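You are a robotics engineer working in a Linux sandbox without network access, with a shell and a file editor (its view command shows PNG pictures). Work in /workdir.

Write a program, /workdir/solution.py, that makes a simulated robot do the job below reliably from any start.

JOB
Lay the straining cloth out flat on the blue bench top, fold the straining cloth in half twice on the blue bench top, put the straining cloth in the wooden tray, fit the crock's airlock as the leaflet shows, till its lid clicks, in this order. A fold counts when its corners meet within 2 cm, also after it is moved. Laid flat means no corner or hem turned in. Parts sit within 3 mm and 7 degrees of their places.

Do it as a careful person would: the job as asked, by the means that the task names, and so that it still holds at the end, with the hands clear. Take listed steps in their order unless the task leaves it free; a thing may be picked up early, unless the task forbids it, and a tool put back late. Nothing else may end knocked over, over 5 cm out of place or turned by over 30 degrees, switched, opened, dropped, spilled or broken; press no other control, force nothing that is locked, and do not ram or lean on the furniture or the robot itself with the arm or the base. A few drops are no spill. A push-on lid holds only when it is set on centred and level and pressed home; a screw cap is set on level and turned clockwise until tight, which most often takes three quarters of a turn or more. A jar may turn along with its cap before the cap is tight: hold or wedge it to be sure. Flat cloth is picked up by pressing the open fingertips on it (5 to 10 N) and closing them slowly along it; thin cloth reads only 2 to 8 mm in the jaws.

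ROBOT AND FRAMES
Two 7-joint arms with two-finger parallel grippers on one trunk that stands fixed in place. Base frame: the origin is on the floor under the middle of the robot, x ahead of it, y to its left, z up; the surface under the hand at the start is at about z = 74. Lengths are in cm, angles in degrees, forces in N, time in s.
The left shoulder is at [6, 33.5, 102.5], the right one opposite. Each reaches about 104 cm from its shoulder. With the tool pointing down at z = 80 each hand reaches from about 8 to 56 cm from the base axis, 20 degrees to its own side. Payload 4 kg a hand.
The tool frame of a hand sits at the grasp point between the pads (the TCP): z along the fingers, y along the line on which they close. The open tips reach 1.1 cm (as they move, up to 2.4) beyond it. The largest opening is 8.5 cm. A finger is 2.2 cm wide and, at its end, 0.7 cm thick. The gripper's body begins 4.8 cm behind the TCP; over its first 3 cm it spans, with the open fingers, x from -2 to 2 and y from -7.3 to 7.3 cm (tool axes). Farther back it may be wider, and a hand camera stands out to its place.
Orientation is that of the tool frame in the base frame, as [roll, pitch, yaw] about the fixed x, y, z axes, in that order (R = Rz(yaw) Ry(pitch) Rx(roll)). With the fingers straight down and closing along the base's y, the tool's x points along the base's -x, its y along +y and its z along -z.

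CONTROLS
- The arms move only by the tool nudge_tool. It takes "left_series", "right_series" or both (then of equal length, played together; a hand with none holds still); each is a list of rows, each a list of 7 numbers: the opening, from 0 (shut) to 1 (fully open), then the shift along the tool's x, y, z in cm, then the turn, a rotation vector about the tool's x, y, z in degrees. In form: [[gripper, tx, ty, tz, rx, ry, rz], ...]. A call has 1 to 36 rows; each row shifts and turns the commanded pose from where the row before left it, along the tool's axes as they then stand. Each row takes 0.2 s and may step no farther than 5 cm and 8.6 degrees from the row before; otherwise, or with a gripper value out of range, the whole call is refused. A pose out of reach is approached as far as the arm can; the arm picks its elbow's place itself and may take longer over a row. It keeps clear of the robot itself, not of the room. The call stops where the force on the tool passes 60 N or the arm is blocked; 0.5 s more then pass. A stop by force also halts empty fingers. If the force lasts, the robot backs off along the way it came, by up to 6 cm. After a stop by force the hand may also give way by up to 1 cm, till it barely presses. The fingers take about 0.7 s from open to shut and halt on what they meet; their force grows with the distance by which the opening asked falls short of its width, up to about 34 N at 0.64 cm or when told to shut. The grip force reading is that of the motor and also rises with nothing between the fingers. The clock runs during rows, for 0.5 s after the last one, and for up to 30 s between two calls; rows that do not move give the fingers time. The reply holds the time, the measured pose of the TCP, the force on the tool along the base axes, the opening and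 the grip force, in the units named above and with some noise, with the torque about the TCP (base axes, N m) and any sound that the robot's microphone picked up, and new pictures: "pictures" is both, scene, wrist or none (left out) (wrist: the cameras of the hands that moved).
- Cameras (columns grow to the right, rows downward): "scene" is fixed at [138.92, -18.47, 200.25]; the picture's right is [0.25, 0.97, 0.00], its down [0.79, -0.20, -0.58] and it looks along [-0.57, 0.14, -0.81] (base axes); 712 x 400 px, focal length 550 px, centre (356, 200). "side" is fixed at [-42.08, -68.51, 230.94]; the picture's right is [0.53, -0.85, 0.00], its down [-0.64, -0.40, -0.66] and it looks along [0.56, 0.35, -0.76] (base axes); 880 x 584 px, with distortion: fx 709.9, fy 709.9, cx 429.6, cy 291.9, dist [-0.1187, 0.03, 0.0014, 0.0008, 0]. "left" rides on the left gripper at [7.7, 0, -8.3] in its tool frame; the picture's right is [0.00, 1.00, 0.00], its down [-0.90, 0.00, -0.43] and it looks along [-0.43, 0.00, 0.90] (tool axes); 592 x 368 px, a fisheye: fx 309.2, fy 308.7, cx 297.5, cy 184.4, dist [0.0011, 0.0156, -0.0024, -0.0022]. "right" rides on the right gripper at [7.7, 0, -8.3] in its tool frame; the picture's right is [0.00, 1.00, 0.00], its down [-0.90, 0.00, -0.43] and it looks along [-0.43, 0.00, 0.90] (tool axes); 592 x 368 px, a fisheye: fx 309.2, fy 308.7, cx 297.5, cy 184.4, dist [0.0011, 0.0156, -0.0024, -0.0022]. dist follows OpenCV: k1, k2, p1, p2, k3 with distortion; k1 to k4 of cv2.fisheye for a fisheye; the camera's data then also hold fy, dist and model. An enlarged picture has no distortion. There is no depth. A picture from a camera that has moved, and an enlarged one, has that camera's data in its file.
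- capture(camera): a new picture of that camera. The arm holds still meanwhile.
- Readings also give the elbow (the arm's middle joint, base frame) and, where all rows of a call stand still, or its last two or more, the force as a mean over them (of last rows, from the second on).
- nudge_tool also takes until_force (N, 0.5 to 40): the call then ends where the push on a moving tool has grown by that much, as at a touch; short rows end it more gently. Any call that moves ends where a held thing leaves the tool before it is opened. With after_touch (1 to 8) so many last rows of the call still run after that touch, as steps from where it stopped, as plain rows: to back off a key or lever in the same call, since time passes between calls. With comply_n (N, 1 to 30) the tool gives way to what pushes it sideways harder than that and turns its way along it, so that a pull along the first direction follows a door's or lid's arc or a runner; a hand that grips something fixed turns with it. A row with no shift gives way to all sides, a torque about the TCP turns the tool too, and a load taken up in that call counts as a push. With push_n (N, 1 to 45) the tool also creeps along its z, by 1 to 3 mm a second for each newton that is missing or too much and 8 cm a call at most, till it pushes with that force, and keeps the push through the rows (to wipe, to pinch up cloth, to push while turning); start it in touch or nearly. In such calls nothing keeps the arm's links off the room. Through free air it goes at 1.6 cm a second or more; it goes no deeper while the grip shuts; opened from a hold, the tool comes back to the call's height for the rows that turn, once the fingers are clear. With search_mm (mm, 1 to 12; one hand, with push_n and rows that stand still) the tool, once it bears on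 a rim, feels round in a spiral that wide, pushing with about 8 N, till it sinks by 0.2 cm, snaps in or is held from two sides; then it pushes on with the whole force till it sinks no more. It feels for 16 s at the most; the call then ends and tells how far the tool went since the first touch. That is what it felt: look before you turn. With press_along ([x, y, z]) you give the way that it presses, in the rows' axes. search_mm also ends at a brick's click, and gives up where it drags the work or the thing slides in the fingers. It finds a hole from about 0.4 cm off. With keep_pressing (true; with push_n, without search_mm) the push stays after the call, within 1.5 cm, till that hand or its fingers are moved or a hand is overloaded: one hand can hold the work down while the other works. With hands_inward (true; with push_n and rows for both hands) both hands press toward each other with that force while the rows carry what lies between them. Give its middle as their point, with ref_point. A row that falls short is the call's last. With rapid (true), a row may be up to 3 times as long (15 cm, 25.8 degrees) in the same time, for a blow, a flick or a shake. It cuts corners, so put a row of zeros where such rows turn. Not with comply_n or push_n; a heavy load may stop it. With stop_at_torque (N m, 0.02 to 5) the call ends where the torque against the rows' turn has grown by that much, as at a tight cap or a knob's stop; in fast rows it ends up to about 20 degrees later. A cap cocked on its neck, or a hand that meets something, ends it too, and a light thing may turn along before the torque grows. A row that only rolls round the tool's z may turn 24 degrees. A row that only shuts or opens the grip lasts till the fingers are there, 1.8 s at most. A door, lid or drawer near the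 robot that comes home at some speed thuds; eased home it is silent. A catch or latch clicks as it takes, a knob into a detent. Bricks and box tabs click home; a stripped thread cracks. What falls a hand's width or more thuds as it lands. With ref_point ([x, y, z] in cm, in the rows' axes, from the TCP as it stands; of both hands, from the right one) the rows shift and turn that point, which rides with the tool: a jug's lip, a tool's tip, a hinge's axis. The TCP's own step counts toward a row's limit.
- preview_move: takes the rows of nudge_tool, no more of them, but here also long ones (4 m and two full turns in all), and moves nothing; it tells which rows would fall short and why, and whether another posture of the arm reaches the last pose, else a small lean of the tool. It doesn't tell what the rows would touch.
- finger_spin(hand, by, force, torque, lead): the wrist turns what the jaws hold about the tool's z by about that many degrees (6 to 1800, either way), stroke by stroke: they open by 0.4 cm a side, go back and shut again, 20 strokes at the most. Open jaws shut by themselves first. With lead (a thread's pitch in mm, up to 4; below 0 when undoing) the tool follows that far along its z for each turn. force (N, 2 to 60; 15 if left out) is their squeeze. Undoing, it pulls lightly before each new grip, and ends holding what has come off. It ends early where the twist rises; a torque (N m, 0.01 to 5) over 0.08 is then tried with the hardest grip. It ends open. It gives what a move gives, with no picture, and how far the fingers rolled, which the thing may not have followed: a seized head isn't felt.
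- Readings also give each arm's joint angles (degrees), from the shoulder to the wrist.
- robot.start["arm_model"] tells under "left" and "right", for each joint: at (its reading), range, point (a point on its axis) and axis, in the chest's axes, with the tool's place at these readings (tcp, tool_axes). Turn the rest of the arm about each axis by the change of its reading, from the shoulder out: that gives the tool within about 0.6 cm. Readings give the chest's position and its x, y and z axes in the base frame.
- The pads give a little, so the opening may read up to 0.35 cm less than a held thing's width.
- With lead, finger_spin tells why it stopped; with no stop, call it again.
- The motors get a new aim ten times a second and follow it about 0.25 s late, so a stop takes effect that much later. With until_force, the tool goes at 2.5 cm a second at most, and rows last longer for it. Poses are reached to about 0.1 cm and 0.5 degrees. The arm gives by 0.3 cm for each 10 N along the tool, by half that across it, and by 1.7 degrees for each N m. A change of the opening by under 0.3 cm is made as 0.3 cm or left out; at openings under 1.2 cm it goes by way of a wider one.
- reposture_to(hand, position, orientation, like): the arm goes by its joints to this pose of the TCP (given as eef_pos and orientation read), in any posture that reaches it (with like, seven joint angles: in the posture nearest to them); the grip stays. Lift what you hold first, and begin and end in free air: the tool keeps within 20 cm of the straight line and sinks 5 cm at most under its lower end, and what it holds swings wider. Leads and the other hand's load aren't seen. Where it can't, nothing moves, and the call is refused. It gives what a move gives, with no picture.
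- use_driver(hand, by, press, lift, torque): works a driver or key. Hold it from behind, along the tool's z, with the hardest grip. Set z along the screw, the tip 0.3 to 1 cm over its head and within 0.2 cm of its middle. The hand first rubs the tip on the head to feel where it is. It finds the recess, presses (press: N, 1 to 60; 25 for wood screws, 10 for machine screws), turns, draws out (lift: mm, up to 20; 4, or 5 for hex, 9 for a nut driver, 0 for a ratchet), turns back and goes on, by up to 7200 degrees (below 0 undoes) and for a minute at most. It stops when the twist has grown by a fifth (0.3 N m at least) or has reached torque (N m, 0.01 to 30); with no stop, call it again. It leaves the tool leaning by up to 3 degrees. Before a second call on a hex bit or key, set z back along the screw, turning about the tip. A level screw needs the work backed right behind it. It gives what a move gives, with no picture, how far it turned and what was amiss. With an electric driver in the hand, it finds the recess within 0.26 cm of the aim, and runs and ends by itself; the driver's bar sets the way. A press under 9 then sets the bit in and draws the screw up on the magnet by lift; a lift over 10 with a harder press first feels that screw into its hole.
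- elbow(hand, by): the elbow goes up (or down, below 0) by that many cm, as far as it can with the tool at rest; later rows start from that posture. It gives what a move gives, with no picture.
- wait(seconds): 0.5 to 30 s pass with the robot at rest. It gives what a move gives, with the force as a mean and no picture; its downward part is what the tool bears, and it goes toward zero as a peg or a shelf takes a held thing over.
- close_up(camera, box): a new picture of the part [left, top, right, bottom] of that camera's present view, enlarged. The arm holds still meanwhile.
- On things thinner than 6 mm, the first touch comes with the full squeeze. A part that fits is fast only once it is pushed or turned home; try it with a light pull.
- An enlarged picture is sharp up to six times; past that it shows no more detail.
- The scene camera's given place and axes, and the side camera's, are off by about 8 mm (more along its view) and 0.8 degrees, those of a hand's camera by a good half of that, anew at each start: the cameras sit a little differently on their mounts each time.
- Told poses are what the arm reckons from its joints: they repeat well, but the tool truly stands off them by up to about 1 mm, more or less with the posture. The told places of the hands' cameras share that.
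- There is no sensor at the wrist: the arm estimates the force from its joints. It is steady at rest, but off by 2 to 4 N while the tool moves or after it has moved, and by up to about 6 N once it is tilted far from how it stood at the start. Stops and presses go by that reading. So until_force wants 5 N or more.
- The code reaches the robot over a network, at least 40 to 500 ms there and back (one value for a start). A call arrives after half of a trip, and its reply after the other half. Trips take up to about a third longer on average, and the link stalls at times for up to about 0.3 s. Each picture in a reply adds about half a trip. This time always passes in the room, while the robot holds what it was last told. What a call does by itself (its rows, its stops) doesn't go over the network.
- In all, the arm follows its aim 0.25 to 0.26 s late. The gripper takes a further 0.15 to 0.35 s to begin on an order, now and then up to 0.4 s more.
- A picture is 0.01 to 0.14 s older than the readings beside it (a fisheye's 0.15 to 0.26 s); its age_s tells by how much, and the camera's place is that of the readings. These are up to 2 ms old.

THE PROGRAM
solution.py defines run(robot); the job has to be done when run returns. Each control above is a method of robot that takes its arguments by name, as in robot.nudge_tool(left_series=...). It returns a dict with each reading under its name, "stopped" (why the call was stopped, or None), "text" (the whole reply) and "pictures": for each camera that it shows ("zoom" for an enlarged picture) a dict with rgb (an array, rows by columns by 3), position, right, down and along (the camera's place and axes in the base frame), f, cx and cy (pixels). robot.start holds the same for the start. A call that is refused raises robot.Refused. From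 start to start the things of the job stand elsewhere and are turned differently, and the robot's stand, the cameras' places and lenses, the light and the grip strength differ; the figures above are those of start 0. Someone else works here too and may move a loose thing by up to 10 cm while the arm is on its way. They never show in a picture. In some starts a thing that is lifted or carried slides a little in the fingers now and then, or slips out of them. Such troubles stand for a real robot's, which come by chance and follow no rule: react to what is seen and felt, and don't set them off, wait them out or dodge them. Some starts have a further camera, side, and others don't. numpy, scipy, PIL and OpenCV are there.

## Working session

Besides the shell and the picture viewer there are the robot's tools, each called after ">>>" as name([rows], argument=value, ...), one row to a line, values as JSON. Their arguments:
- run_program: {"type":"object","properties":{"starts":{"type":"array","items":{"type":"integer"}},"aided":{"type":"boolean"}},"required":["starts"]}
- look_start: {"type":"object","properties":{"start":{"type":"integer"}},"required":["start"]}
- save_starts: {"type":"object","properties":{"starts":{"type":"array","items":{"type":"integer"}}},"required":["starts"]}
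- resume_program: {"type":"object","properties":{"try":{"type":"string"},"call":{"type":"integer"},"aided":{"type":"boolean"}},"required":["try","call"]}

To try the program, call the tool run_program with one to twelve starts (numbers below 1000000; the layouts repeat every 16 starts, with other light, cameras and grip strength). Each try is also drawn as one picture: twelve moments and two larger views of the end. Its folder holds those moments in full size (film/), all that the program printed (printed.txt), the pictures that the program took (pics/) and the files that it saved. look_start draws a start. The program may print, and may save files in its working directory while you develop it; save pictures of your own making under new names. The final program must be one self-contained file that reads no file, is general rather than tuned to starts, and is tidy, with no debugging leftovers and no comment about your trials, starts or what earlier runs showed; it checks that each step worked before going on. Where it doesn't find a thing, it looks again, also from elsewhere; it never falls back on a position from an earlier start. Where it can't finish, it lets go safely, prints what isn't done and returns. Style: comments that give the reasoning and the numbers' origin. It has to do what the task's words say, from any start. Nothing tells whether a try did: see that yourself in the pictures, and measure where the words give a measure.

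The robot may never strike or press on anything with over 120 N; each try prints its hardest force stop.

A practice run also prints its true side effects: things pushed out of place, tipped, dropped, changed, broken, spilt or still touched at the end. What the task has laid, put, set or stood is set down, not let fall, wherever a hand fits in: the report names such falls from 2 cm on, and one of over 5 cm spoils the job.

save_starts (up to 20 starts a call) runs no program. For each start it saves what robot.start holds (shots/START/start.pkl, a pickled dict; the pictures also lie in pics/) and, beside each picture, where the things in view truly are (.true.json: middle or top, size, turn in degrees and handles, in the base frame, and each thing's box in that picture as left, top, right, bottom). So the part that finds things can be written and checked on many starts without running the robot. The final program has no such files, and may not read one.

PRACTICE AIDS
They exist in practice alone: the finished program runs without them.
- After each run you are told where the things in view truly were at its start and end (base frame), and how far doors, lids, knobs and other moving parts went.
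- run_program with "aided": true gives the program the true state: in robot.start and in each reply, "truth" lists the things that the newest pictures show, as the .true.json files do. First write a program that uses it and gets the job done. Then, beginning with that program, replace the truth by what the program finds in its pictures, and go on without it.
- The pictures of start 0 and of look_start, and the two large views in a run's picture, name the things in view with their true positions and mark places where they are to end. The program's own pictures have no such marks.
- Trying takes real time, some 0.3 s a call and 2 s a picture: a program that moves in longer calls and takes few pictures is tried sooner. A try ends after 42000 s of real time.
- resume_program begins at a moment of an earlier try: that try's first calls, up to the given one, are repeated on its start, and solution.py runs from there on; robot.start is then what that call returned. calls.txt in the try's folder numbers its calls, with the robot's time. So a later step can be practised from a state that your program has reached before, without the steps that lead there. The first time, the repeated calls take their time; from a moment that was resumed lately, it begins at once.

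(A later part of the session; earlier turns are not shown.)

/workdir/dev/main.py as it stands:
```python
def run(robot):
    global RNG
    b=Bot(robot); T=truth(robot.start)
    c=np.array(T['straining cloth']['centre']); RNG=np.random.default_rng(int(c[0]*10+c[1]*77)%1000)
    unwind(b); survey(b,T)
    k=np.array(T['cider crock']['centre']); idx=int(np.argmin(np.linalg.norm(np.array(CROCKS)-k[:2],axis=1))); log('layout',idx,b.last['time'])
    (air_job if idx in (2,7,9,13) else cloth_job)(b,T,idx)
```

```bash
cd /workdir; ls; ls dev runs; wc -l dev/*.py solution.py; cat mk.sh
```

```text
dev
log.txt
mk.sh
mock.py
mont.py
pics
runs
shots
show.py
solution.py
start0
sum7.py
t1.py
t2.py
t3.py
v
dev:
air.py
base.py
cal.py
e1.py
e2.py
e3.py
e4.py
e5.py
e6.py
e7.py
e8.py
e9.py
lib2.py
lib3.py
main.py
sheet.py

runs:
002_start0
003_start2
004_start0
004_start12
004_start14
004_start3
004_start7
004_start9
005_start10
005_start12
005_start2
005_start8
006_start0
006_start1
006_start12
006_start14
006_start2
006_start3
006_start4
006_start5
006_start6
006_start7
006_start8
006_start9
007_start9
008_start10
009_start2
010_start12
011_start0
011_start1
011_start10
011_start11
011_start14
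011_start2
011_start3
011_start4
011_start5
011_start6
011_start7
011_start8
   109 dev/air.py
   134 dev/base.py
    37 dev/cal.py
    23 dev/e1.py
    35 dev/e2.py
    14 dev/e3.py
    27 dev/e4.py
   110 dev/e5.py
    24 dev/e6.py
    33 dev/e7.py
   139 dev/e8.py
   119 dev/e9.py
   114 dev/lib2.py
   127 dev/lib3.py
     7 dev/main.py
    21 dev/sheet.py
   668 solution.py
  1741 total
cat dev/base.py dev/lib2.py dev/cal.py dev/sheet.py dev/lib3.py dev/e9.py dev/air.py dev/main.py > solution.py
```

```bash
cd /workdir; cat dev/base.py dev/lib2.py
```

```text
import math, pickle
import numpy as np
import cv2
from scipy.spatial.transform import Rotation as Rot
H2=('left','right')
def rot_of(rpy):
    return Rot.from_euler('xyz', rpy, degrees=True).as_matrix()
def down(yaw=0.0, tilt=0.0):
    return (Rot.from_euler('z', yaw, degrees=True) * Rot.from_euler('y', 180 - tilt, degrees=True)).as_matrix()
def tip_len(gap):
    return float(np.interp(gap,[0,2.6,4.24,6.45,8.53],[2.4,2.38,2.22,1.79,1.09]))
LOG=open('log.txt','w')
def log(*a):
    print(*a,file=LOG); LOG.flush()
class Bot:
    def __init__(s, robot):
        s.r = robot; s.last = robot.start
        s.g = {h: min(1, s.last[h + '_finger_gap'] / 8.5) for h in H2}
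        for h in H2:
            if s.g[h]<0.1: s.g[h]=0
        s.cmd = {h: s.pose(h) for h in H2}
    def pose(s, h):
        return np.array(s.last[h + '_eef_pos'], float), rot_of(s.last[h + '_orientation'])
    def path(s, plan, step=4.0, turn=7.0, **kw):
        """plan: hand -> list of waypoints (p,R,g[,n]); same count per hand"""
        rows = {h: [] for h in plan}
        for k in range(len(next(iter(plan.values())))):
            n = 1
            for h, w in plan.items():
                p0, R0 = s.cmd[h]; w=w[k]
                p = p0 if w[0] is None else np.array(w[0], float); R = R0 if w[1] is None else w[1]
                a = np.degrees(Rot.from_matrix(R0.T @ R).magnitude())
                n = max(n, math.ceil(np.linalg.norm(p - p0) / step), math.ceil(a / turn), w[3] if len(w)>3 else 1)
            for h, w in plan.items():
                p0, R0 = s.cmd[h]; w=w[k]
                p = p0 if w[0] is None else np.array(w[0], float); R = R0 if w[1] is None else w[1]
                g = s.g[h] if w[2] is None else w[2]
                rv = Rot.from_matrix(R0.T @ R).as_rotvec() / n; Rc = R0
                for i in range(n):
                    rows[h].append([float(g), *map(float, Rc.T @ (p - p0) / n), *map(float, np.degrees(rv))])
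                    Rc = Rc @ Rot.from_rotvec(rv).as_matrix()
                s.cmd[h] = (p, R); s.g[h] = g
        n = len(next(iter(rows.values())))
        pics = kw.pop('pictures', None)
        for i in range(0, n, 36):
            k2 = dict(kw)
            if pics and i + 36 >= n: k2['pictures'] = pics
            s.last = s.r.nudge_tool(**{h + '_series': r[i:i + 36] for h, r in rows.items()}, **k2)
            s.elb=max(getattr(s,'elb',0),s.last['left_elbow'][1])
            if s.last['stopped'] or 'out of reach' in s.last['text']: break
        if s.last['stopped'] or 'push_n' in kw:
            for h in plan:
                p, R = s.pose(h)
                f = np.array(s.last[h + '_contact_force'])
                s.cmd[h] = (p - 0.04 * R[:, 2] * (f @ R[:, 2]), s.cmd[h][1] if 'push_n' in kw or 'until_force' in kw else R)
        return s.last
    def go(s, plan, tol=0.6, **kw):
        """free-air move, checked and corrected"""
        want={}
        for h,w in plan.items():
            p,R=s.cmd[h]
            for q in w:
                p=p if q[0] is None else np.array(q[0],float); R=R if q[1] is None else q[1]
            want[h]=(p,R)
        s.path(plan,**kw)
        for k in range(3):
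            off={}
            for h,(p,R) in want.items():
                pm,Rm=s.pose(h); e=np.linalg.norm(pm-p); a=np.degrees(Rot.from_matrix(Rm.T@R).magnitude())
                if e>tol or a>1.5: off[h]=(e,a); s.cmd[h]=(pm,Rm)
            if not off: return True
            log('OFF',k,{h:np.round(v,2).tolist() for h,v in off.items()},s.last['stopped'],[l[:260] for l in s.last['text'].split('\n') if 'reach' in l],[s.last[h+'_joint angles'] for h in off])
            if k==2 or s.last['stopped']: return False
            if k==1 and max(v[0] for v in off.values())>1.5:
                for h in off:
                    p,R=want[h]; azi=ang(p-31*R[:,2]-shoulder(h))
                    if s.g[h]==0 and s.last[h+'_finger_gap']>0.06: continue
                    try:
                        s.last=s.r.reposture_to(hand=h,position=p.tolist(),orientation=Rot.from_matrix(R).as_euler('xyz',degrees=True).tolist(),like=[-SIDE[h]*azi,30,0,80,0,70,SIDE[h]*wrap(azi-az_of(R))]); s.cmd[h]=(p,R); log('REPOSTURE',s.last[h+'_joint angles'])
                    except s.r.Refused as e: log('REFUSED',str(e)[:200])
            s.path({h:[(*want[h],None)] for h in off})
    def move(s, h, p, R=None, g=None, **kw):
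        return s.path({h: [(p, R, g)]}, **kw)
def truth(rep):
    return {t['name'] + ('_top' if 'top' in t else ''): t for t in rep['truth']}
def st(b, tag='', hs=H2):
    r = b.last
    for h in hs:
        log(tag, h[0], 't', r['time'], r[h + '_eef_pos'], [round(x) for x in r[h + '_orientation']], 'F', r[h + '_contact_force'], 'gap', r[h + '_finger_gap'], r[h + '_gripper_force'], (r['stopped'] or '')[:60])
def cloth(rep):
    for t in rep.get('truth', []):
        if 'cloth' in t['name']:
            return t
def cl(b, tag=''):
    for cam in ('side','scene','right'):
        if cam not in b.r.start['pictures'] and cam=='side': continue
        c=cloth(b.r.capture(camera=cam))
        if c:
            log(tag, c['own_corners'], 'top', c['top_z'], 'open', c['lies_open']); return np.array(c['own_corners'])
def project(pic, P):
    P = np.atleast_2d(P) - pic['position']
    x, y, z = P @ pic['right'], P @ pic['down'], P @ pic['along']
    if pic.get('model') == 'fisheye':
        r = np.hypot(x, y) + 1e-9; t = np.arctan2(r, z); k = pic['dist']
        s = t * (1 + k[0]*t**2 + k[1]*t**4 + k[2]*t**6 + k[3]*t**8) / r
        return np.c_[pic['cx'] + pic['f']*x*s, pic['cy'] + pic['fy']*y*s]
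    return np.c_[pic['cx'] + pic['f']*x/z, pic['cy'] + pic['f']*y/z]
def hand_pic(b, h):
    p, R = b.pose(h); q = dict(f=309.2,fy=308.7,cx=297.5,cy=184.4,dist=[0,0.0156,0,0],model='fisheye')
    q['position'] = p + R @ [7.7,0,-8.3]; q['right'] = R @ [0,1,0]; q['down'] = R @ [-0.903,0,-0.43]; q['along'] = R @ [-0.43,0,0.903]
    return q
def zoom_at(b, h, P, half):
    q = hand_pic(b, h); u, v = project(q, P)[0]
    s = half / np.linalg.norm(np.array(P) - q['position']) * q['f']
    H, W = 368,592
    box = [int(max(0,u-s)), int(max(0,v-s)), int(min(W,u+s)), int(min(H,v+s))]
    return b.r.close_up(camera=h, box=box)
def tcp_for(xy, R, gap, z):
    """TCP such that the lowest tip edge is at (xy,z)"""
    tip = R[:,2]*tip_len(gap)
    lean = R[2,0]
    low = -R[:,0]*1.1*np.clip(lean/0.1,-1,1)
    return np.array([xy[0],xy[1],z]) - tip - low
def pinch(b, spots, gap=3.4, push=7, steps=(0.75,0.5,0.25,0), z0=82):
    """spots: hand->(xy,R)"""
    g=gap/8.5
    b.path({h:[(tcp_for(xy,R,gap,z0),R,g),(tcp_for(xy,R,gap,74.6),R,g)] for h,(xy,R) in spots.items()}, step=3)
    b.path({h:[(None,None,g,6)] for h in spots}, push_n=push, press_along=[float(x) for x in next(iter(spots.values()))[1].T@[0,0,-1]]); st(b,'push',spots)
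    b.path({h:[(None,None,g*k) for k in steps]+[(None,None,0,2)] for h in spots}, push_n=push, press_along=[float(x) for x in next(iter(spots.values()))[1].T@[0,0,-1]]); st(b,'shut',spots)
def ortho(pic, x0, x1, y0, y1, z=74.1, ppc=10):
    xs=np.arange(x0,x1,1/ppc); ys=np.arange(y0,y1,1/ppc)
    X,Y=np.meshgrid(xs,ys,indexing='ij')
    uv=project(pic,np.c_[X.ravel(),Y.ravel(),np.full(X.size,z)]).reshape(*X.shape,2).astype(np.float32)
    return cv2.remap(pic['rgb'],uv[...,0],uv[...,1],cv2.INTER_LINEAR,borderMode=cv2.BORDER_CONSTANT)
from scipy import ndimage as ndi
SIDE={'left':1,'right':-1}
CW,CL=34.4,38.5
def unit(v): 
    v=np.array(v,float); return v/np.linalg.norm(v)
def dirv(a): return np.array([math.cos(math.radians(a)),math.sin(math.radians(a))])
def ang(v): return math.degrees(math.atan2(v[1],v[0]))
def wrap(a): return (a+180)%360-180
def arm_state(h,p,R):
    S=np.array([6,33.5*SIDE[h],102.5]); W=p-30.95*R[:,2]; d=np.linalg.norm(W-S); u=(W-S)/d
    dd=min(d,73.4); a=(42.08**2-31.43**2+dd*dd)/(2*dd)
    up=unit(np.array([0,0,1.])-u*u[2]); E=S+u*a+up*math.sqrt(max(0,42.08**2-a*a))
    f=unit(W-E); q6=math.degrees(math.acos(np.clip(f@R[:,2],-1,1)))
    ax=np.cross(f,R[:,2]); phi=math.degrees(math.atan2(np.cross(R[:,1],ax)@R[:,2],R[:,1]@ax))
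    return d,q6,(phi*SIDE[h])%360
def hand_balls(gap):
    t=tip_len(gap); o=[]
    for s in (1,-1):
        o+=[(0,s*(gap/2+0.3),t-0.8,1.1),(0,s*(gap/2+0.6),t-2.5,1.3),(0,s*(gap/2+1.3),t-4.5,1.7),(0,s*(3.6+gap*0.2),-5.0,2.0),(0,s*(3.6+gap*0.2),-7,2.1)]
    o+=[(0,0,-9,4.0),(0,0,-13,4.5),(0,0,-18,4.7),(0,0,-24,4.7),(0,0,-30,5),(8.2,0,-9.5,3.0),(5.5,2.5,-15.5,3),(5.5,-2.5,-15.5,3)]
    return np.array(o)
def clearance(p,R,gap,obst):
    B=hand_balls(gap); P=p+B[:,:3]@R.T; c=99
    for (x,y,r,top) in obst:
        dh=np.hypot(P[:,0]-x,P[:,1]-y)-r; dv=P[:,2]-top
        d=np.where((dh>0)&(dv>0),np.hypot(dh,dv),np.maximum(dh,dv))-B[:,3]
        c=min(c,d.min())
    return c
def reach_tilt(h,xy,z,yaw,t0=0,lim=69):
    for t in range(t0,60,2):
        R=down(yaw,t)
        if arm_state(h,tcp_for(xy,R,0,z),R)[0]<lim: return t
    return 60
def chroma(im):
    f=cv2.GaussianBlur(im.astype(np.float32),(0,0),1.0)+3
    return np.log(f[...,2]/f[...,0]),np.log(f[...,1]/f[...,0]),f
class Map:
    def __init__(s,pic,c,half,z=74.2,ppc=10):
        s.o=np.array([c[0]-half,c[1]-half]); s.ppc=ppc
        s.im=ortho(pic,s.o[0],s.o[0]+2*half,s.o[1],s.o[1]+2*half,z,ppc)
    def xy(s,ij): return s.o+np.asarray(ij)/s.ppc
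    def ij(s,xy): return (np.asarray(xy)-s.o)*s.ppc
    def at(s,m,xy):
        ij=s.ij(xy); return ndi.map_coordinates(m.astype(np.float32),[ij[...,0],ij[...,1]],order=0)
def disk(r): return cv2.getStructuringElement(cv2.MORPH_ELLIPSE,(2*r+1,2*r+1))
def cloth_mask(M,c,edge):
    br,gr,f=chroma(M.im)
    valid=M.im.max(2)>0; valid[:max(0,int(M.ij([edge+0.5,0])[0]))]=0
    red=(gr<-0.35)&(br-gr>-0.3)&valid&(f.max(2)>60)
    red=cv2.morphologyEx(red.astype(np.uint8),cv2.MORPH_OPEN,disk(1))>0
    near=(cv2.dilate(red.astype(np.uint8),disk(10))>0)&(gr>-0.2)&valid
    cb=np.median(br[near]); cg=np.median(gr[near]); bb=np.percentile(br[valid],75); D=bb-cb
    cream=(br<cb+0.3*D)&(gr>cg-0.13)&(gr<cg+0.12)&(f.max(2)>70)&valid
    sure=cv2.morphologyEx((red|cream).astype(np.uint8),cv2.MORPH_CLOSE,disk(3))
    core,n=ndi.label(cv2.erode(ndi.binary_fill_holes(sure).astype(np.uint8),disk(10)))
    k=np.bincount(core[(core>0)&near]).argmax()
    zone=cv2.dilate((core==k).astype(np.uint8),disk(24))>0
    mk=np.zeros(br.shape,np.int32)
    other=(br>cb+0.55*D)|~valid|~zone|(cv2.erode(((gr<cg-0.17)&~red).astype(np.uint8),disk(4))>0)
    mk[other]=1; mk[(cv2.erode(sure,disk(1))>0)&zone]=2
    mk=cv2.watershed(np.ascontiguousarray(M.im),mk)
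    m=cv2.morphologyEx((mk==2).astype(np.uint8),cv2.MORPH_OPEN,disk(2))
    lab,n=ndi.label(m); m=ndi.binary_fill_holes(lab==np.bincount(lab[(core==k)&(lab>0)]).argmax())
    return m,red&(cv2.erode(m.astype(np.uint8),disk(1))>0)
def hem_ends(M,m,red):
    from scipy.cluster.hierarchy import linkage,fcluster
    P=M.xy(np.argwhere(red[::2,::2])*2); Z=linkage(P,'single')
    lab=fcluster(Z,max(4.5,Z[-1,2]-0.01),'distance'); best=None
    for k in set(lab):
        Q=P[lab==k]; D=np.linalg.norm(Q[:,None]-Q[None],axis=2); i,j=np.unravel_index(D.argmax(),D.shape)
        if best is None or D[i,j]>best[0]:
            e=[]
            for q in (i,j):
                a=Q[D[q]<2.5].mean(0); bq=Q[D[q]<6].mean(0); u=unit(a-bq+1e-3*(Q[q]-Q.mean(0))); e.append((a-0.3*u,u))
            best=(D[i,j],e)
    return sorted(best[1],key=lambda p:-p[0][1])
def pinch_site(h,M,m,tip,gap,obst):
    """nearest place to tip where both fingertips rest on cloth"""
    tip,out=tip
    gx=np.arange(-6,6.01,0.3); C=tip+np.stack(np.meshgrid(gx,gx),-1).reshape(-1,2)
    best=None
    for yaw in np.arange(-30,121,15)*SIDE[h]:
        u=dirv(yaw); v=dirv(yaw+90)
        foot=np.array([a*u+s*(gap/2+0.6)*v for s in(1,-1) for a in(-0.7,0,0.7)]+[k*v for k in(-1,0,1)])
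        ok=M.at(m,C[:,None]+foot[None]).min(1)>0
        if not ok.any(): continue
        d=np.linalg.norm(C-tip,axis=1)+99*~ok; c=C[d.argmin()]
        for tilt in (0,10,20,30):
            R=down(yaw,tilt); p=tcp_for(c,R,gap,74); dd,q6,phi=arm_state(h,p,R)
            cost=d.min()+1.5*abs(v@out)+0.02*tilt+0.004*abs(yaw)+3*max(0,dd-69)+0.3*max(0,10-phi)+9*(phi>250)+0.1*max(0,20-q6)+2*max(0,1.5-clearance(p,R,gap,obst))
            cost+=0.3*max(0,-SIDE[h]*(-R[1,2])*25-2)
            if best is None or cost<best[0]: best=(cost,c,yaw,tilt)
    return best
def pinch2(b,spots,gap,push=7,z0=82,anchor=None,nst=3):
    """spots: hand->(xy,R); anchor: hand->unit xy vector toward the finger that stays"""
    g=gap/8.5
    b.path({h:[(tcp_for(xy,R,gap,z0),R,g),(tcp_for(xy,R,gap,74.4),R,g)] for h,(xy,R) in spots.items()}, step=3)
    pa=[float(x) for x in unit(np.mean([R.T@[0,0,-1] for _,R in spots.values()],0))]
    plan={}
    for h in spots:
        p=b.cmd[h][0].copy(); w=[(None,None,g,5)]
        for k in range(nst):
            if anchor: p=p+np.r_[anchor[h],0]*gap/2/nst; w.append((p,None,None))
            w.append((None,None,g*(1-(k+1)/nst)))
        plan[h]=w+[(None,None,0,1)]
    b.path(plan,push_n=push,press_along=pa); st(b,'shut',spots)
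    for h,(xy,R) in spots.items():
        b.cmd[h]=(b.cmd[h][0],R)
def tipxy(b,h):
    p,R=b.cmd[h]; return (p+R[:,2]*2.4)[:2]
def tcp_mid(xy,R,z):
    """TCP such that the middle of the shut tips is over xy and lowest edge at z"""
    p=np.r_[xy,z]-R[:,2]*2.4; p[2]+=1.1*abs(R[2,0]); return p
CROCKS=[(62.9,17.5),(70.9,22.9),(74.3,15.8),(71.4,21.3),(73.3,20.7),(69.8,44.1),(63.5,31.7),(70.5,38.8),(66,16.4),(73.4,18.1),(72.6,26.8),(69.7,7.4),(72.3,18.3),(67.6,15.7),(68.7,12.4),(64.2,12.6)]
```

```bash
cd /workdir; cat dev/cal.py dev/sheet.py dev/lib3.py
```

```text
from scipy.optimize import least_squares
def corrected(pic,fix):
    q=dict(pic); A=np.c_[pic['right'],pic['down'],pic['along']]
    q['position']=pic['position']+A@fix[:3]
    q['right'],q['down'],q['along']=(A@Rot.from_rotvec(fix[3:],degrees=True).as_matrix()).T
    return q
def axes(pic): return np.c_[pic['right'],pic['down'],pic['along']]
def texture(im):
    f=np.log(cv2.GaussianBlur(im.astype(np.float32),(0,0),0.8)+12); g=f[...,0]*0.5+f[...,1]*0.5
    return np.clip(128+110*(g-cv2.GaussianBlur(g,(0,0),10)),0,255).astype(np.uint8)
def usable(pic,M):
    m=np.full(pic['rgb'].shape,255,np.uint8); m[235:,90:230]=0; m[235:,365:505]=0; m[310:]=0
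    q=dict(pic,rgb=m); return cv2.erode(Map(q,M.o+M.im.shape[0]/M.ppc/2,M.im.shape[0]/M.ppc/2,75,M.ppc).im[...,0],disk(9))>250
def calibrate(pics,c,half=32,ppc=7):
    maps=[Map(p,c,half,75,ppc) for p in pics]; G=[texture(M.im) for M in maps]; ok=[usable(p,M) for p,M in zip(pics,maps)]
    tracks=[]; lk=dict(winSize=(15,15),maxLevel=3)
    for i in range(len(pics)):
        p0=cv2.goodFeaturesToTrack(G[i],120,0.02,8,mask=ok[i].astype(np.uint8),blockSize=7)
        D=np.full((len(p0),len(pics),3),np.nan)
        for j,pic in enumerate(pics):
            p1,s1,_=cv2.calcOpticalFlowPyrLK(G[i],G[j],p0,None,**lk); p2,s2,_=cv2.calcOpticalFlowPyrLK(G[j],G[i],p1,None,**lk)
            xy=maps[j].xy(p1[:,0,::-1]); good=(s1&s2).ravel().astype(bool)&(np.linalg.norm(p2-p0,axis=2).ravel()<0.4)&(maps[j].at(ok[j],xy)>0)
            d=(np.c_[xy,np.full(len(xy),75.)]-pic['position'])@axes(pic); D[good,j]=(d/np.linalg.norm(d,axis=1)[:,None])[good]
        tracks.append(D)
    D=np.concatenate(tracks); seen=~np.isnan(D[...,0]); D=np.nan_to_num(D)[seen.sum(1)>=2]; seen=seen[seen.sum(1)>=2]
    def miss(fix):
        Q=[corrected(p,fix) for p in pics]; O=np.array([q['position'] for q in Q]); U=np.einsum('vab,nvb->nva',np.array([axes(q) for q in Q]),D)
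        N=(np.eye(3)-U[...,None]*U[...,None,:])*seen[...,None,None]
        A=N.sum(1); r=np.einsum('nvab,vb->na',N,O); A[:,2,2]+=1e-4; r[:,2]+=1e-4*75
        X=np.linalg.solve(A,r[...,None])[...,0]
        return np.einsum('nvab,nvb->nva',N,X[:,None]-O[None]),X
    fix=np.zeros(6)
    for scale in (0.5,0.2,0.08,0.05,0.04):
        e=np.linalg.norm(miss(fix)[0],axis=2).max(1); w=1/(1+(e/scale)**2)
        fix=least_squares(lambda f:np.r_[(miss(f)[0]*w[:,None,None]).ravel()/0.15,f/0.4],fix).x
    e,X=miss(fix); e=np.linalg.norm(e,axis=2).max(1)
    return fix,int((e<0.06).sum()),len(e),X[e<0.06]
def hems(M,m,red):
    """the two stripes, longest first: (length, [(end, along, toward hem, corner)] left end first)"""
    from scipy.cluster.hierarchy import linkage,fcluster
    P=M.xy(np.argwhere(red[::2,::2])*2); Z=linkage(P,'single')
    lab=fcluster(Z,max(4.5,Z[-1,2]-0.01),'distance'); res=[]
    rim=M.xy(max(cv2.findContours(m.astype(np.uint8),cv2.RETR_EXTERNAL,cv2.CHAIN_APPROX_NONE)[0],key=len)[:,0,::-1]); mid=M.xy(np.argwhere(m).mean(0))
    for k in set(lab):
        Q=P[lab==k]
        if len(Q)<15: continue
        D=np.linalg.norm(Q[:,None]-Q[None],axis=2); i,j=np.unravel_index(D.argmax(),D.shape); e=[]
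        for q in (i,j):
            near=Q[D[q]<7]; u=np.linalg.svd(near-near.mean(0))[2][0]; u=u*np.sign(u@(Q[q]-near.mean(0))+1e-6)
            s=(near-Q[q])@u; a=near[s>s.max()-1.5].mean(0); a=a+u*((near-a)@u).max()
            n=np.array([-u[1],u[0]]); n=n*np.sign(n@(Q.mean(0)-mid)+1e-6)
            c=rim[np.linalg.norm(rim-a-2*n,axis=1)<max(5.5,np.linalg.norm(rim-a-2*n,axis=1).min()+0.5)]
            e.append((a,u,n,c[((c-a)@(u+n)).argmax()]))
        res.append((D[i,j],sorted(e,key=lambda p:-p[0][1])))
    return sorted(res,key=lambda r:-r[0])
def blemish(e):
    """how far a corner is from where a clean one lies: 3.9 cm beyond the middle of the stripes' end"""
    a,u,n,c=e; return np.linalg.norm(c-a-3.9*n)
REC=[]
def rec(tag,r):
    REC.append((tag,r)); pickle.dump(REC,open('rec.pkl','wb')); return r
def hand(az,lean=0): return down(az+180,-lean)
def shoulder(h): return np.array([6,33.5*SIDE[h],102.5])
def span(h,tip,R): return np.linalg.norm(np.array(tip)-33.35*R[:,2]-shoulder(h))
def fit(h,tip,R,lo=29,hi=68):
    """R leaned toward/away from the shoulder as little as reach needs"""
    d=span(h,tip,R)
    if lo<=d<=hi: return R
    u=np.array(tip)-shoulder(h); u[2]=0; ax=np.cross(unit(u),[0,0,1])*(1 if d>hi else -1)
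    for t in range(1,80):
        Q=Rot.from_rotvec(ax*math.radians(t)).as_matrix()@R
        if lo<=span(h,tip,Q)<=hi: break
    return Q
def lean_for(h,tip,az,pref=0,lo=29,hi=68.5):
    for t in sorted(range(-45,75),key=lambda t:abs(t-pref)):
        if lo<=span(h,tip,hand(az,t))<=hi: return t
    return None
def at(tip,R,g=None,gap=0):
    """waypoint with the middle of the tips over tip[:2], lowest edge at tip[2]"""
    p=np.array(tip,float)-R[:,2]*tip_len(gap); p[2]+=1.1*abs(R[2,0])+(gap/2+0.7)*abs(R[2,1]); return (p,R,g)
def tip_of(b,h):
    p,R=b.cmd[h]; return p+R[:,2]*2.4
def cam_pose(pos,az,lean=25.5):
    R=hand(az,lean); return (np.array(pos,float)-R@[7.7,0,-8.3],R,1)
def az_of(R): return ang(-np.cross(R[:,1],[0,0,1]))
def unwind(b):
    plan={}
    for h in H2:
        s=np.sign(b.last[h+'_joint angles'][6])*SIDE[h]; p0=b.cmd[h][0]; p1=np.array([45,30*SIDE[h],110.])
        plan[h]=[(p0+(p1-p0)*k,hand(180+s*180*k,0),1) for k in (1/3,2/3,1)]
    b.go(plan,turn=8.5)
PARK={'left':([40,33,108],hand(0,10),None),'right':([40,-38,108],hand(0,10),None)}
def up(b,h,z):
    p=b.cmd[h][0].copy(); p[2]=max(p[2],z); return (p,None,None)
FIX={h:np.zeros(6) for h in H2}
def zoomed(b,h,P,half,tag):
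    r=rec(tag,zoom_at(b,h,P,half)); return corrected(r['pictures']['zoom'],FIX[h]),r
def look_cloth(b,c,tag,half=27,ht=55):
    b.go({'left':[up(b,'left',95),PARK['left']],'right':[up(b,'right',95),cam_pose([c[0]-ht/5,c[1],74+ht],0)]},step=4.9,turn=8.5)
    pic,r=zoomed(b,'right',[c[0],c[1],74],half,tag); t=cloth(r)
    log('LOOK',tag,'t',b.last['time'],t['own_corners'],'top',t['top_z'],'open',t['lies_open'])
    return pic,np.array(t['own_corners']),t
def survey(b,T):
    pics={h:[] for h in H2}
    for n,(az,z,lean) in enumerate(((0,122,25),(80,122,25),(80,111,10),(-80,111,10),(-80,122,25))):
        b.go({h:([cam_pose([52,21*SIDE[h],115],0,10)] if n==3 else [])+[cam_pose([52,21*SIDE[h],z],az,lean),(None,None,None)] for h in H2},step=4.9,turn=8.5)
        for h in H2:
            r=rec('cal%d'%n+h,b.r.capture(camera=h)); T.update(truth(r)); pics[h].append(r['pictures'][h])
    for h in H2:
        FIX[h],n,m,X=calibrate(pics[h],(58,21*SIDE[h])); log('CAL',h,FIX[h].round(2),n,m)
def hands_apart(pa,pb):
    A,B=[hand_balls(g) for _,_,g in (pa,pb)]
    P=pa[0]+A[:,:3]@pa[1].T; Q=pb[0]+B[:,:3]@pb[1].T
    return (np.linalg.norm(P[:,None]-Q[None],axis=2)-A[:,3][:,None]-B[:,3][None]).min()
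def sites(h,M,m,tip,gap,obst):
    tip,out=tip
    gx=np.arange(-6,6.01,0.3); C=tip+np.stack(np.meshgrid(gx,gx),-1).reshape(-1,2); res=[]
    for az in range(-90,91,15):
        u=dirv(az); v=dirv(az+90)
        foot=np.array([a*u+s*(gap/2+0.6)*v for s in(1,-1) for a in(-0.7,0,0.7)]+[k*v for k in(-1,0,1)])
        ok=M.at(m,C[:,None]+foot[None]).min(1)>0
        if not ok.any(): continue
        d=np.linalg.norm(C-tip,axis=1)+99*~ok; c=C[d.argmin()]
        for lean in (-15,0,15,25,35):
            R=hand(az,lean); p=tcp_for(c,R,gap,74); dd=span(h,np.r_[c,74],R)
            cost=d.min()+1.0*abs(v@out)+0.02*abs(lean-10)+0.004*abs(az)+3*max(0,dd-68.5)+3*max(0,29-dd)+2*max(0,1.5-clearance(p,R,gap,obst))
            res.append((cost,c,az,lean,(p,R,gap)))
    return sorted(res,key=lambda q:q[0])
def pick_pair(L,Rr):
    return min(((a[0]+c[0]+2*max(0,4-hands_apart(a[4],c[4])),a,c) for a in L[:25] for c in Rr[:25]),key=lambda q:q[0])
RNG=np.random.default_rng(0)
def stroke(b,hs,g0,g1,shift,push,rows):
    """open or close from g0 to g1 in timed rows, pressing on the bench"""
    pa=[float(x) for x in unit(np.mean([b.cmd[h][1].T@[0,0,-1] for h in hs],0))]; plan={}
    for h in hs:
        p,R=b.cmd[h]; w=[(None,None,None,4)]; sh=np.r_[shift[h],0] if shift else R[:,0]*[0.1,0.1,0]
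        for k in np.arange(1,rows+1)/rows:
            g=g0+(g1-g0)*k; w.append((p+sh*k-R[:,2]*(tip_len(g)-tip_len(g0)),None,g/8.5))
        plan[h]=w+[(w[-1][0]+R[:,0]*[0.02,0.02,0],None,None,2)]
    b.path(plan,push_n=push,press_along=pa)
def gaps(b,hs): return ' '.join('%s=%.2f/%d'%(h[0],b.last[h+'_finger_gap'],b.last[h+'_gripper_force']) for h in hs)
def grab(b,spots,gap,inward,anchor=None,tag='',need=0.07,push=7,grow=0.8):
    todo=dict(spots); z0=84
    for n in range(4):
        g=gap/8.5; style=int(RNG.integers(2))
        b.go({h:[(tcp_for(xy,R,gap,z0),R,g),(tcp_for(xy,R,gap,76.5),R,g)] for h,(xy,R) in todo.items()},step=4.5,turn=8.5)
        b.path({h:[(tcp_for(xy,R,gap,74.4+need/2),R,g)] for h,(xy,R) in todo.items()},step=1.1); t0=b.last['time']
        g1=1.3 if style else 0
        stroke(b,todo,gap,g1,anchor and {h:anchor[h]*(gap-g1)/2 for h in todo},push,int(gap*1.6)); s1=gaps(b,todo); plan={}
        for h in todo:
            p=b.cmd[h][0]+[0,0,0.04*push-0.05]; gg=b.last[h+'_finger_gap']; weak=not style and b.last[h+'_gripper_force']<15
            plan[h]=[(p,None,(gg+0.5)/8.5 if weak else None),(None,None,None),(None,None,0),(None,None,0,2)]
        b.path(plan); s2=gaps(b,todo)
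        log('PINCH',tag,n,'style',style,'gap0 %.1f'%gap,'push',push,'|',s1,'|',s2,'dt',round(b.last['time']-t0,1))
        todo={h:(xy+inward[h]*0.6,R) for h,(xy,R) in todo.items() if b.last[h+'_finger_gap']<need}
        if not todo: return True
        if n==3: break
        if need>0.1: stroke(b,todo,0.5,gap,None,4,int(gap*1.2))
        gap=min(8.4,gap+grow); z0=77; push=min(10,push+1)
        b.path({h:[(b.cmd[h][0]+[0,0,2],None,None)] for h in todo})
    return False
def unpinch(b,hs,gap,out):
    stroke(b,hs,0.4,gap,out and {h:out[h]*gap/2 for h in hs},4,int(gap*1.4))
    b.path({h:[(b.cmd[h][0]+[0,0,1],None,None),(b.cmd[h][0]+[0,0,10],None,None)] for h in hs})
def holding(b,hs=H2): return all(b.last[h+'_finger_gap']>0.06 for h in hs)
def let_go(b,hs,gap=3.0,out=None):
    plan={}
    for h in hs:
        p=b.cmd[h][0]; o=np.r_[out[h],0] if out else np.zeros(3)
        plan[h]=[(p+o*gap/2,None,gap/8.5,3),(None,None,None,1),(p+o*gap/2+[0,0,2],None,None,2),(p+o*gap/2+[0,0,10],None,None)]
    b.path(plan)
def slide(b,spots,moves,push=5,gap=0):
    b.go({h:[at(np.r_[xy,82],R,gap/8.5,gap),at(np.r_[xy,74.7],R,gap/8.5,gap)] for h,(xy,R) in spots.items()},step=4.5,turn=8.5,tol=0.5)
    pa=[float(x) for x in unit(np.mean([R.T@[0,0,-1] for _,R in spots.values()],0))]
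    b.path({h:[(None,None,None,5),(b.cmd[h][0]+np.r_[moves[h],0],None,None,3),(None,None,None,1)] for h in spots},step=1,push_n=push,press_along=pa); st(b,'slid',spots)
    for h,(xy,R) in spots.items(): b.cmd[h]=(b.cmd[h][0],R)
    b.path({h:[(b.cmd[h][0]+[0,0,1],None,None),(b.cmd[h][0]+[0,0,10],None,None)] for h in spots})
def lay_curve(L,drag=3):
    """(distance from the end, height) of the held edge"""
    return [(L+3+drag,L+2),(L-3+drag,L-3),(L*0.5+drag,L*0.58),(5+drag/2,5),(2,1.5),(0,0.35)]
def near_far(C):
    hems=[(0,1,3,2),(3,2,0,1)]
    i,j,k,l=min(hems,key=lambda q:C[q[0],0]+C[q[1],0])
    if C[i,1]<C[j,1]: i,j,k,l=j,i,l,k
    return i,j,k,l
```

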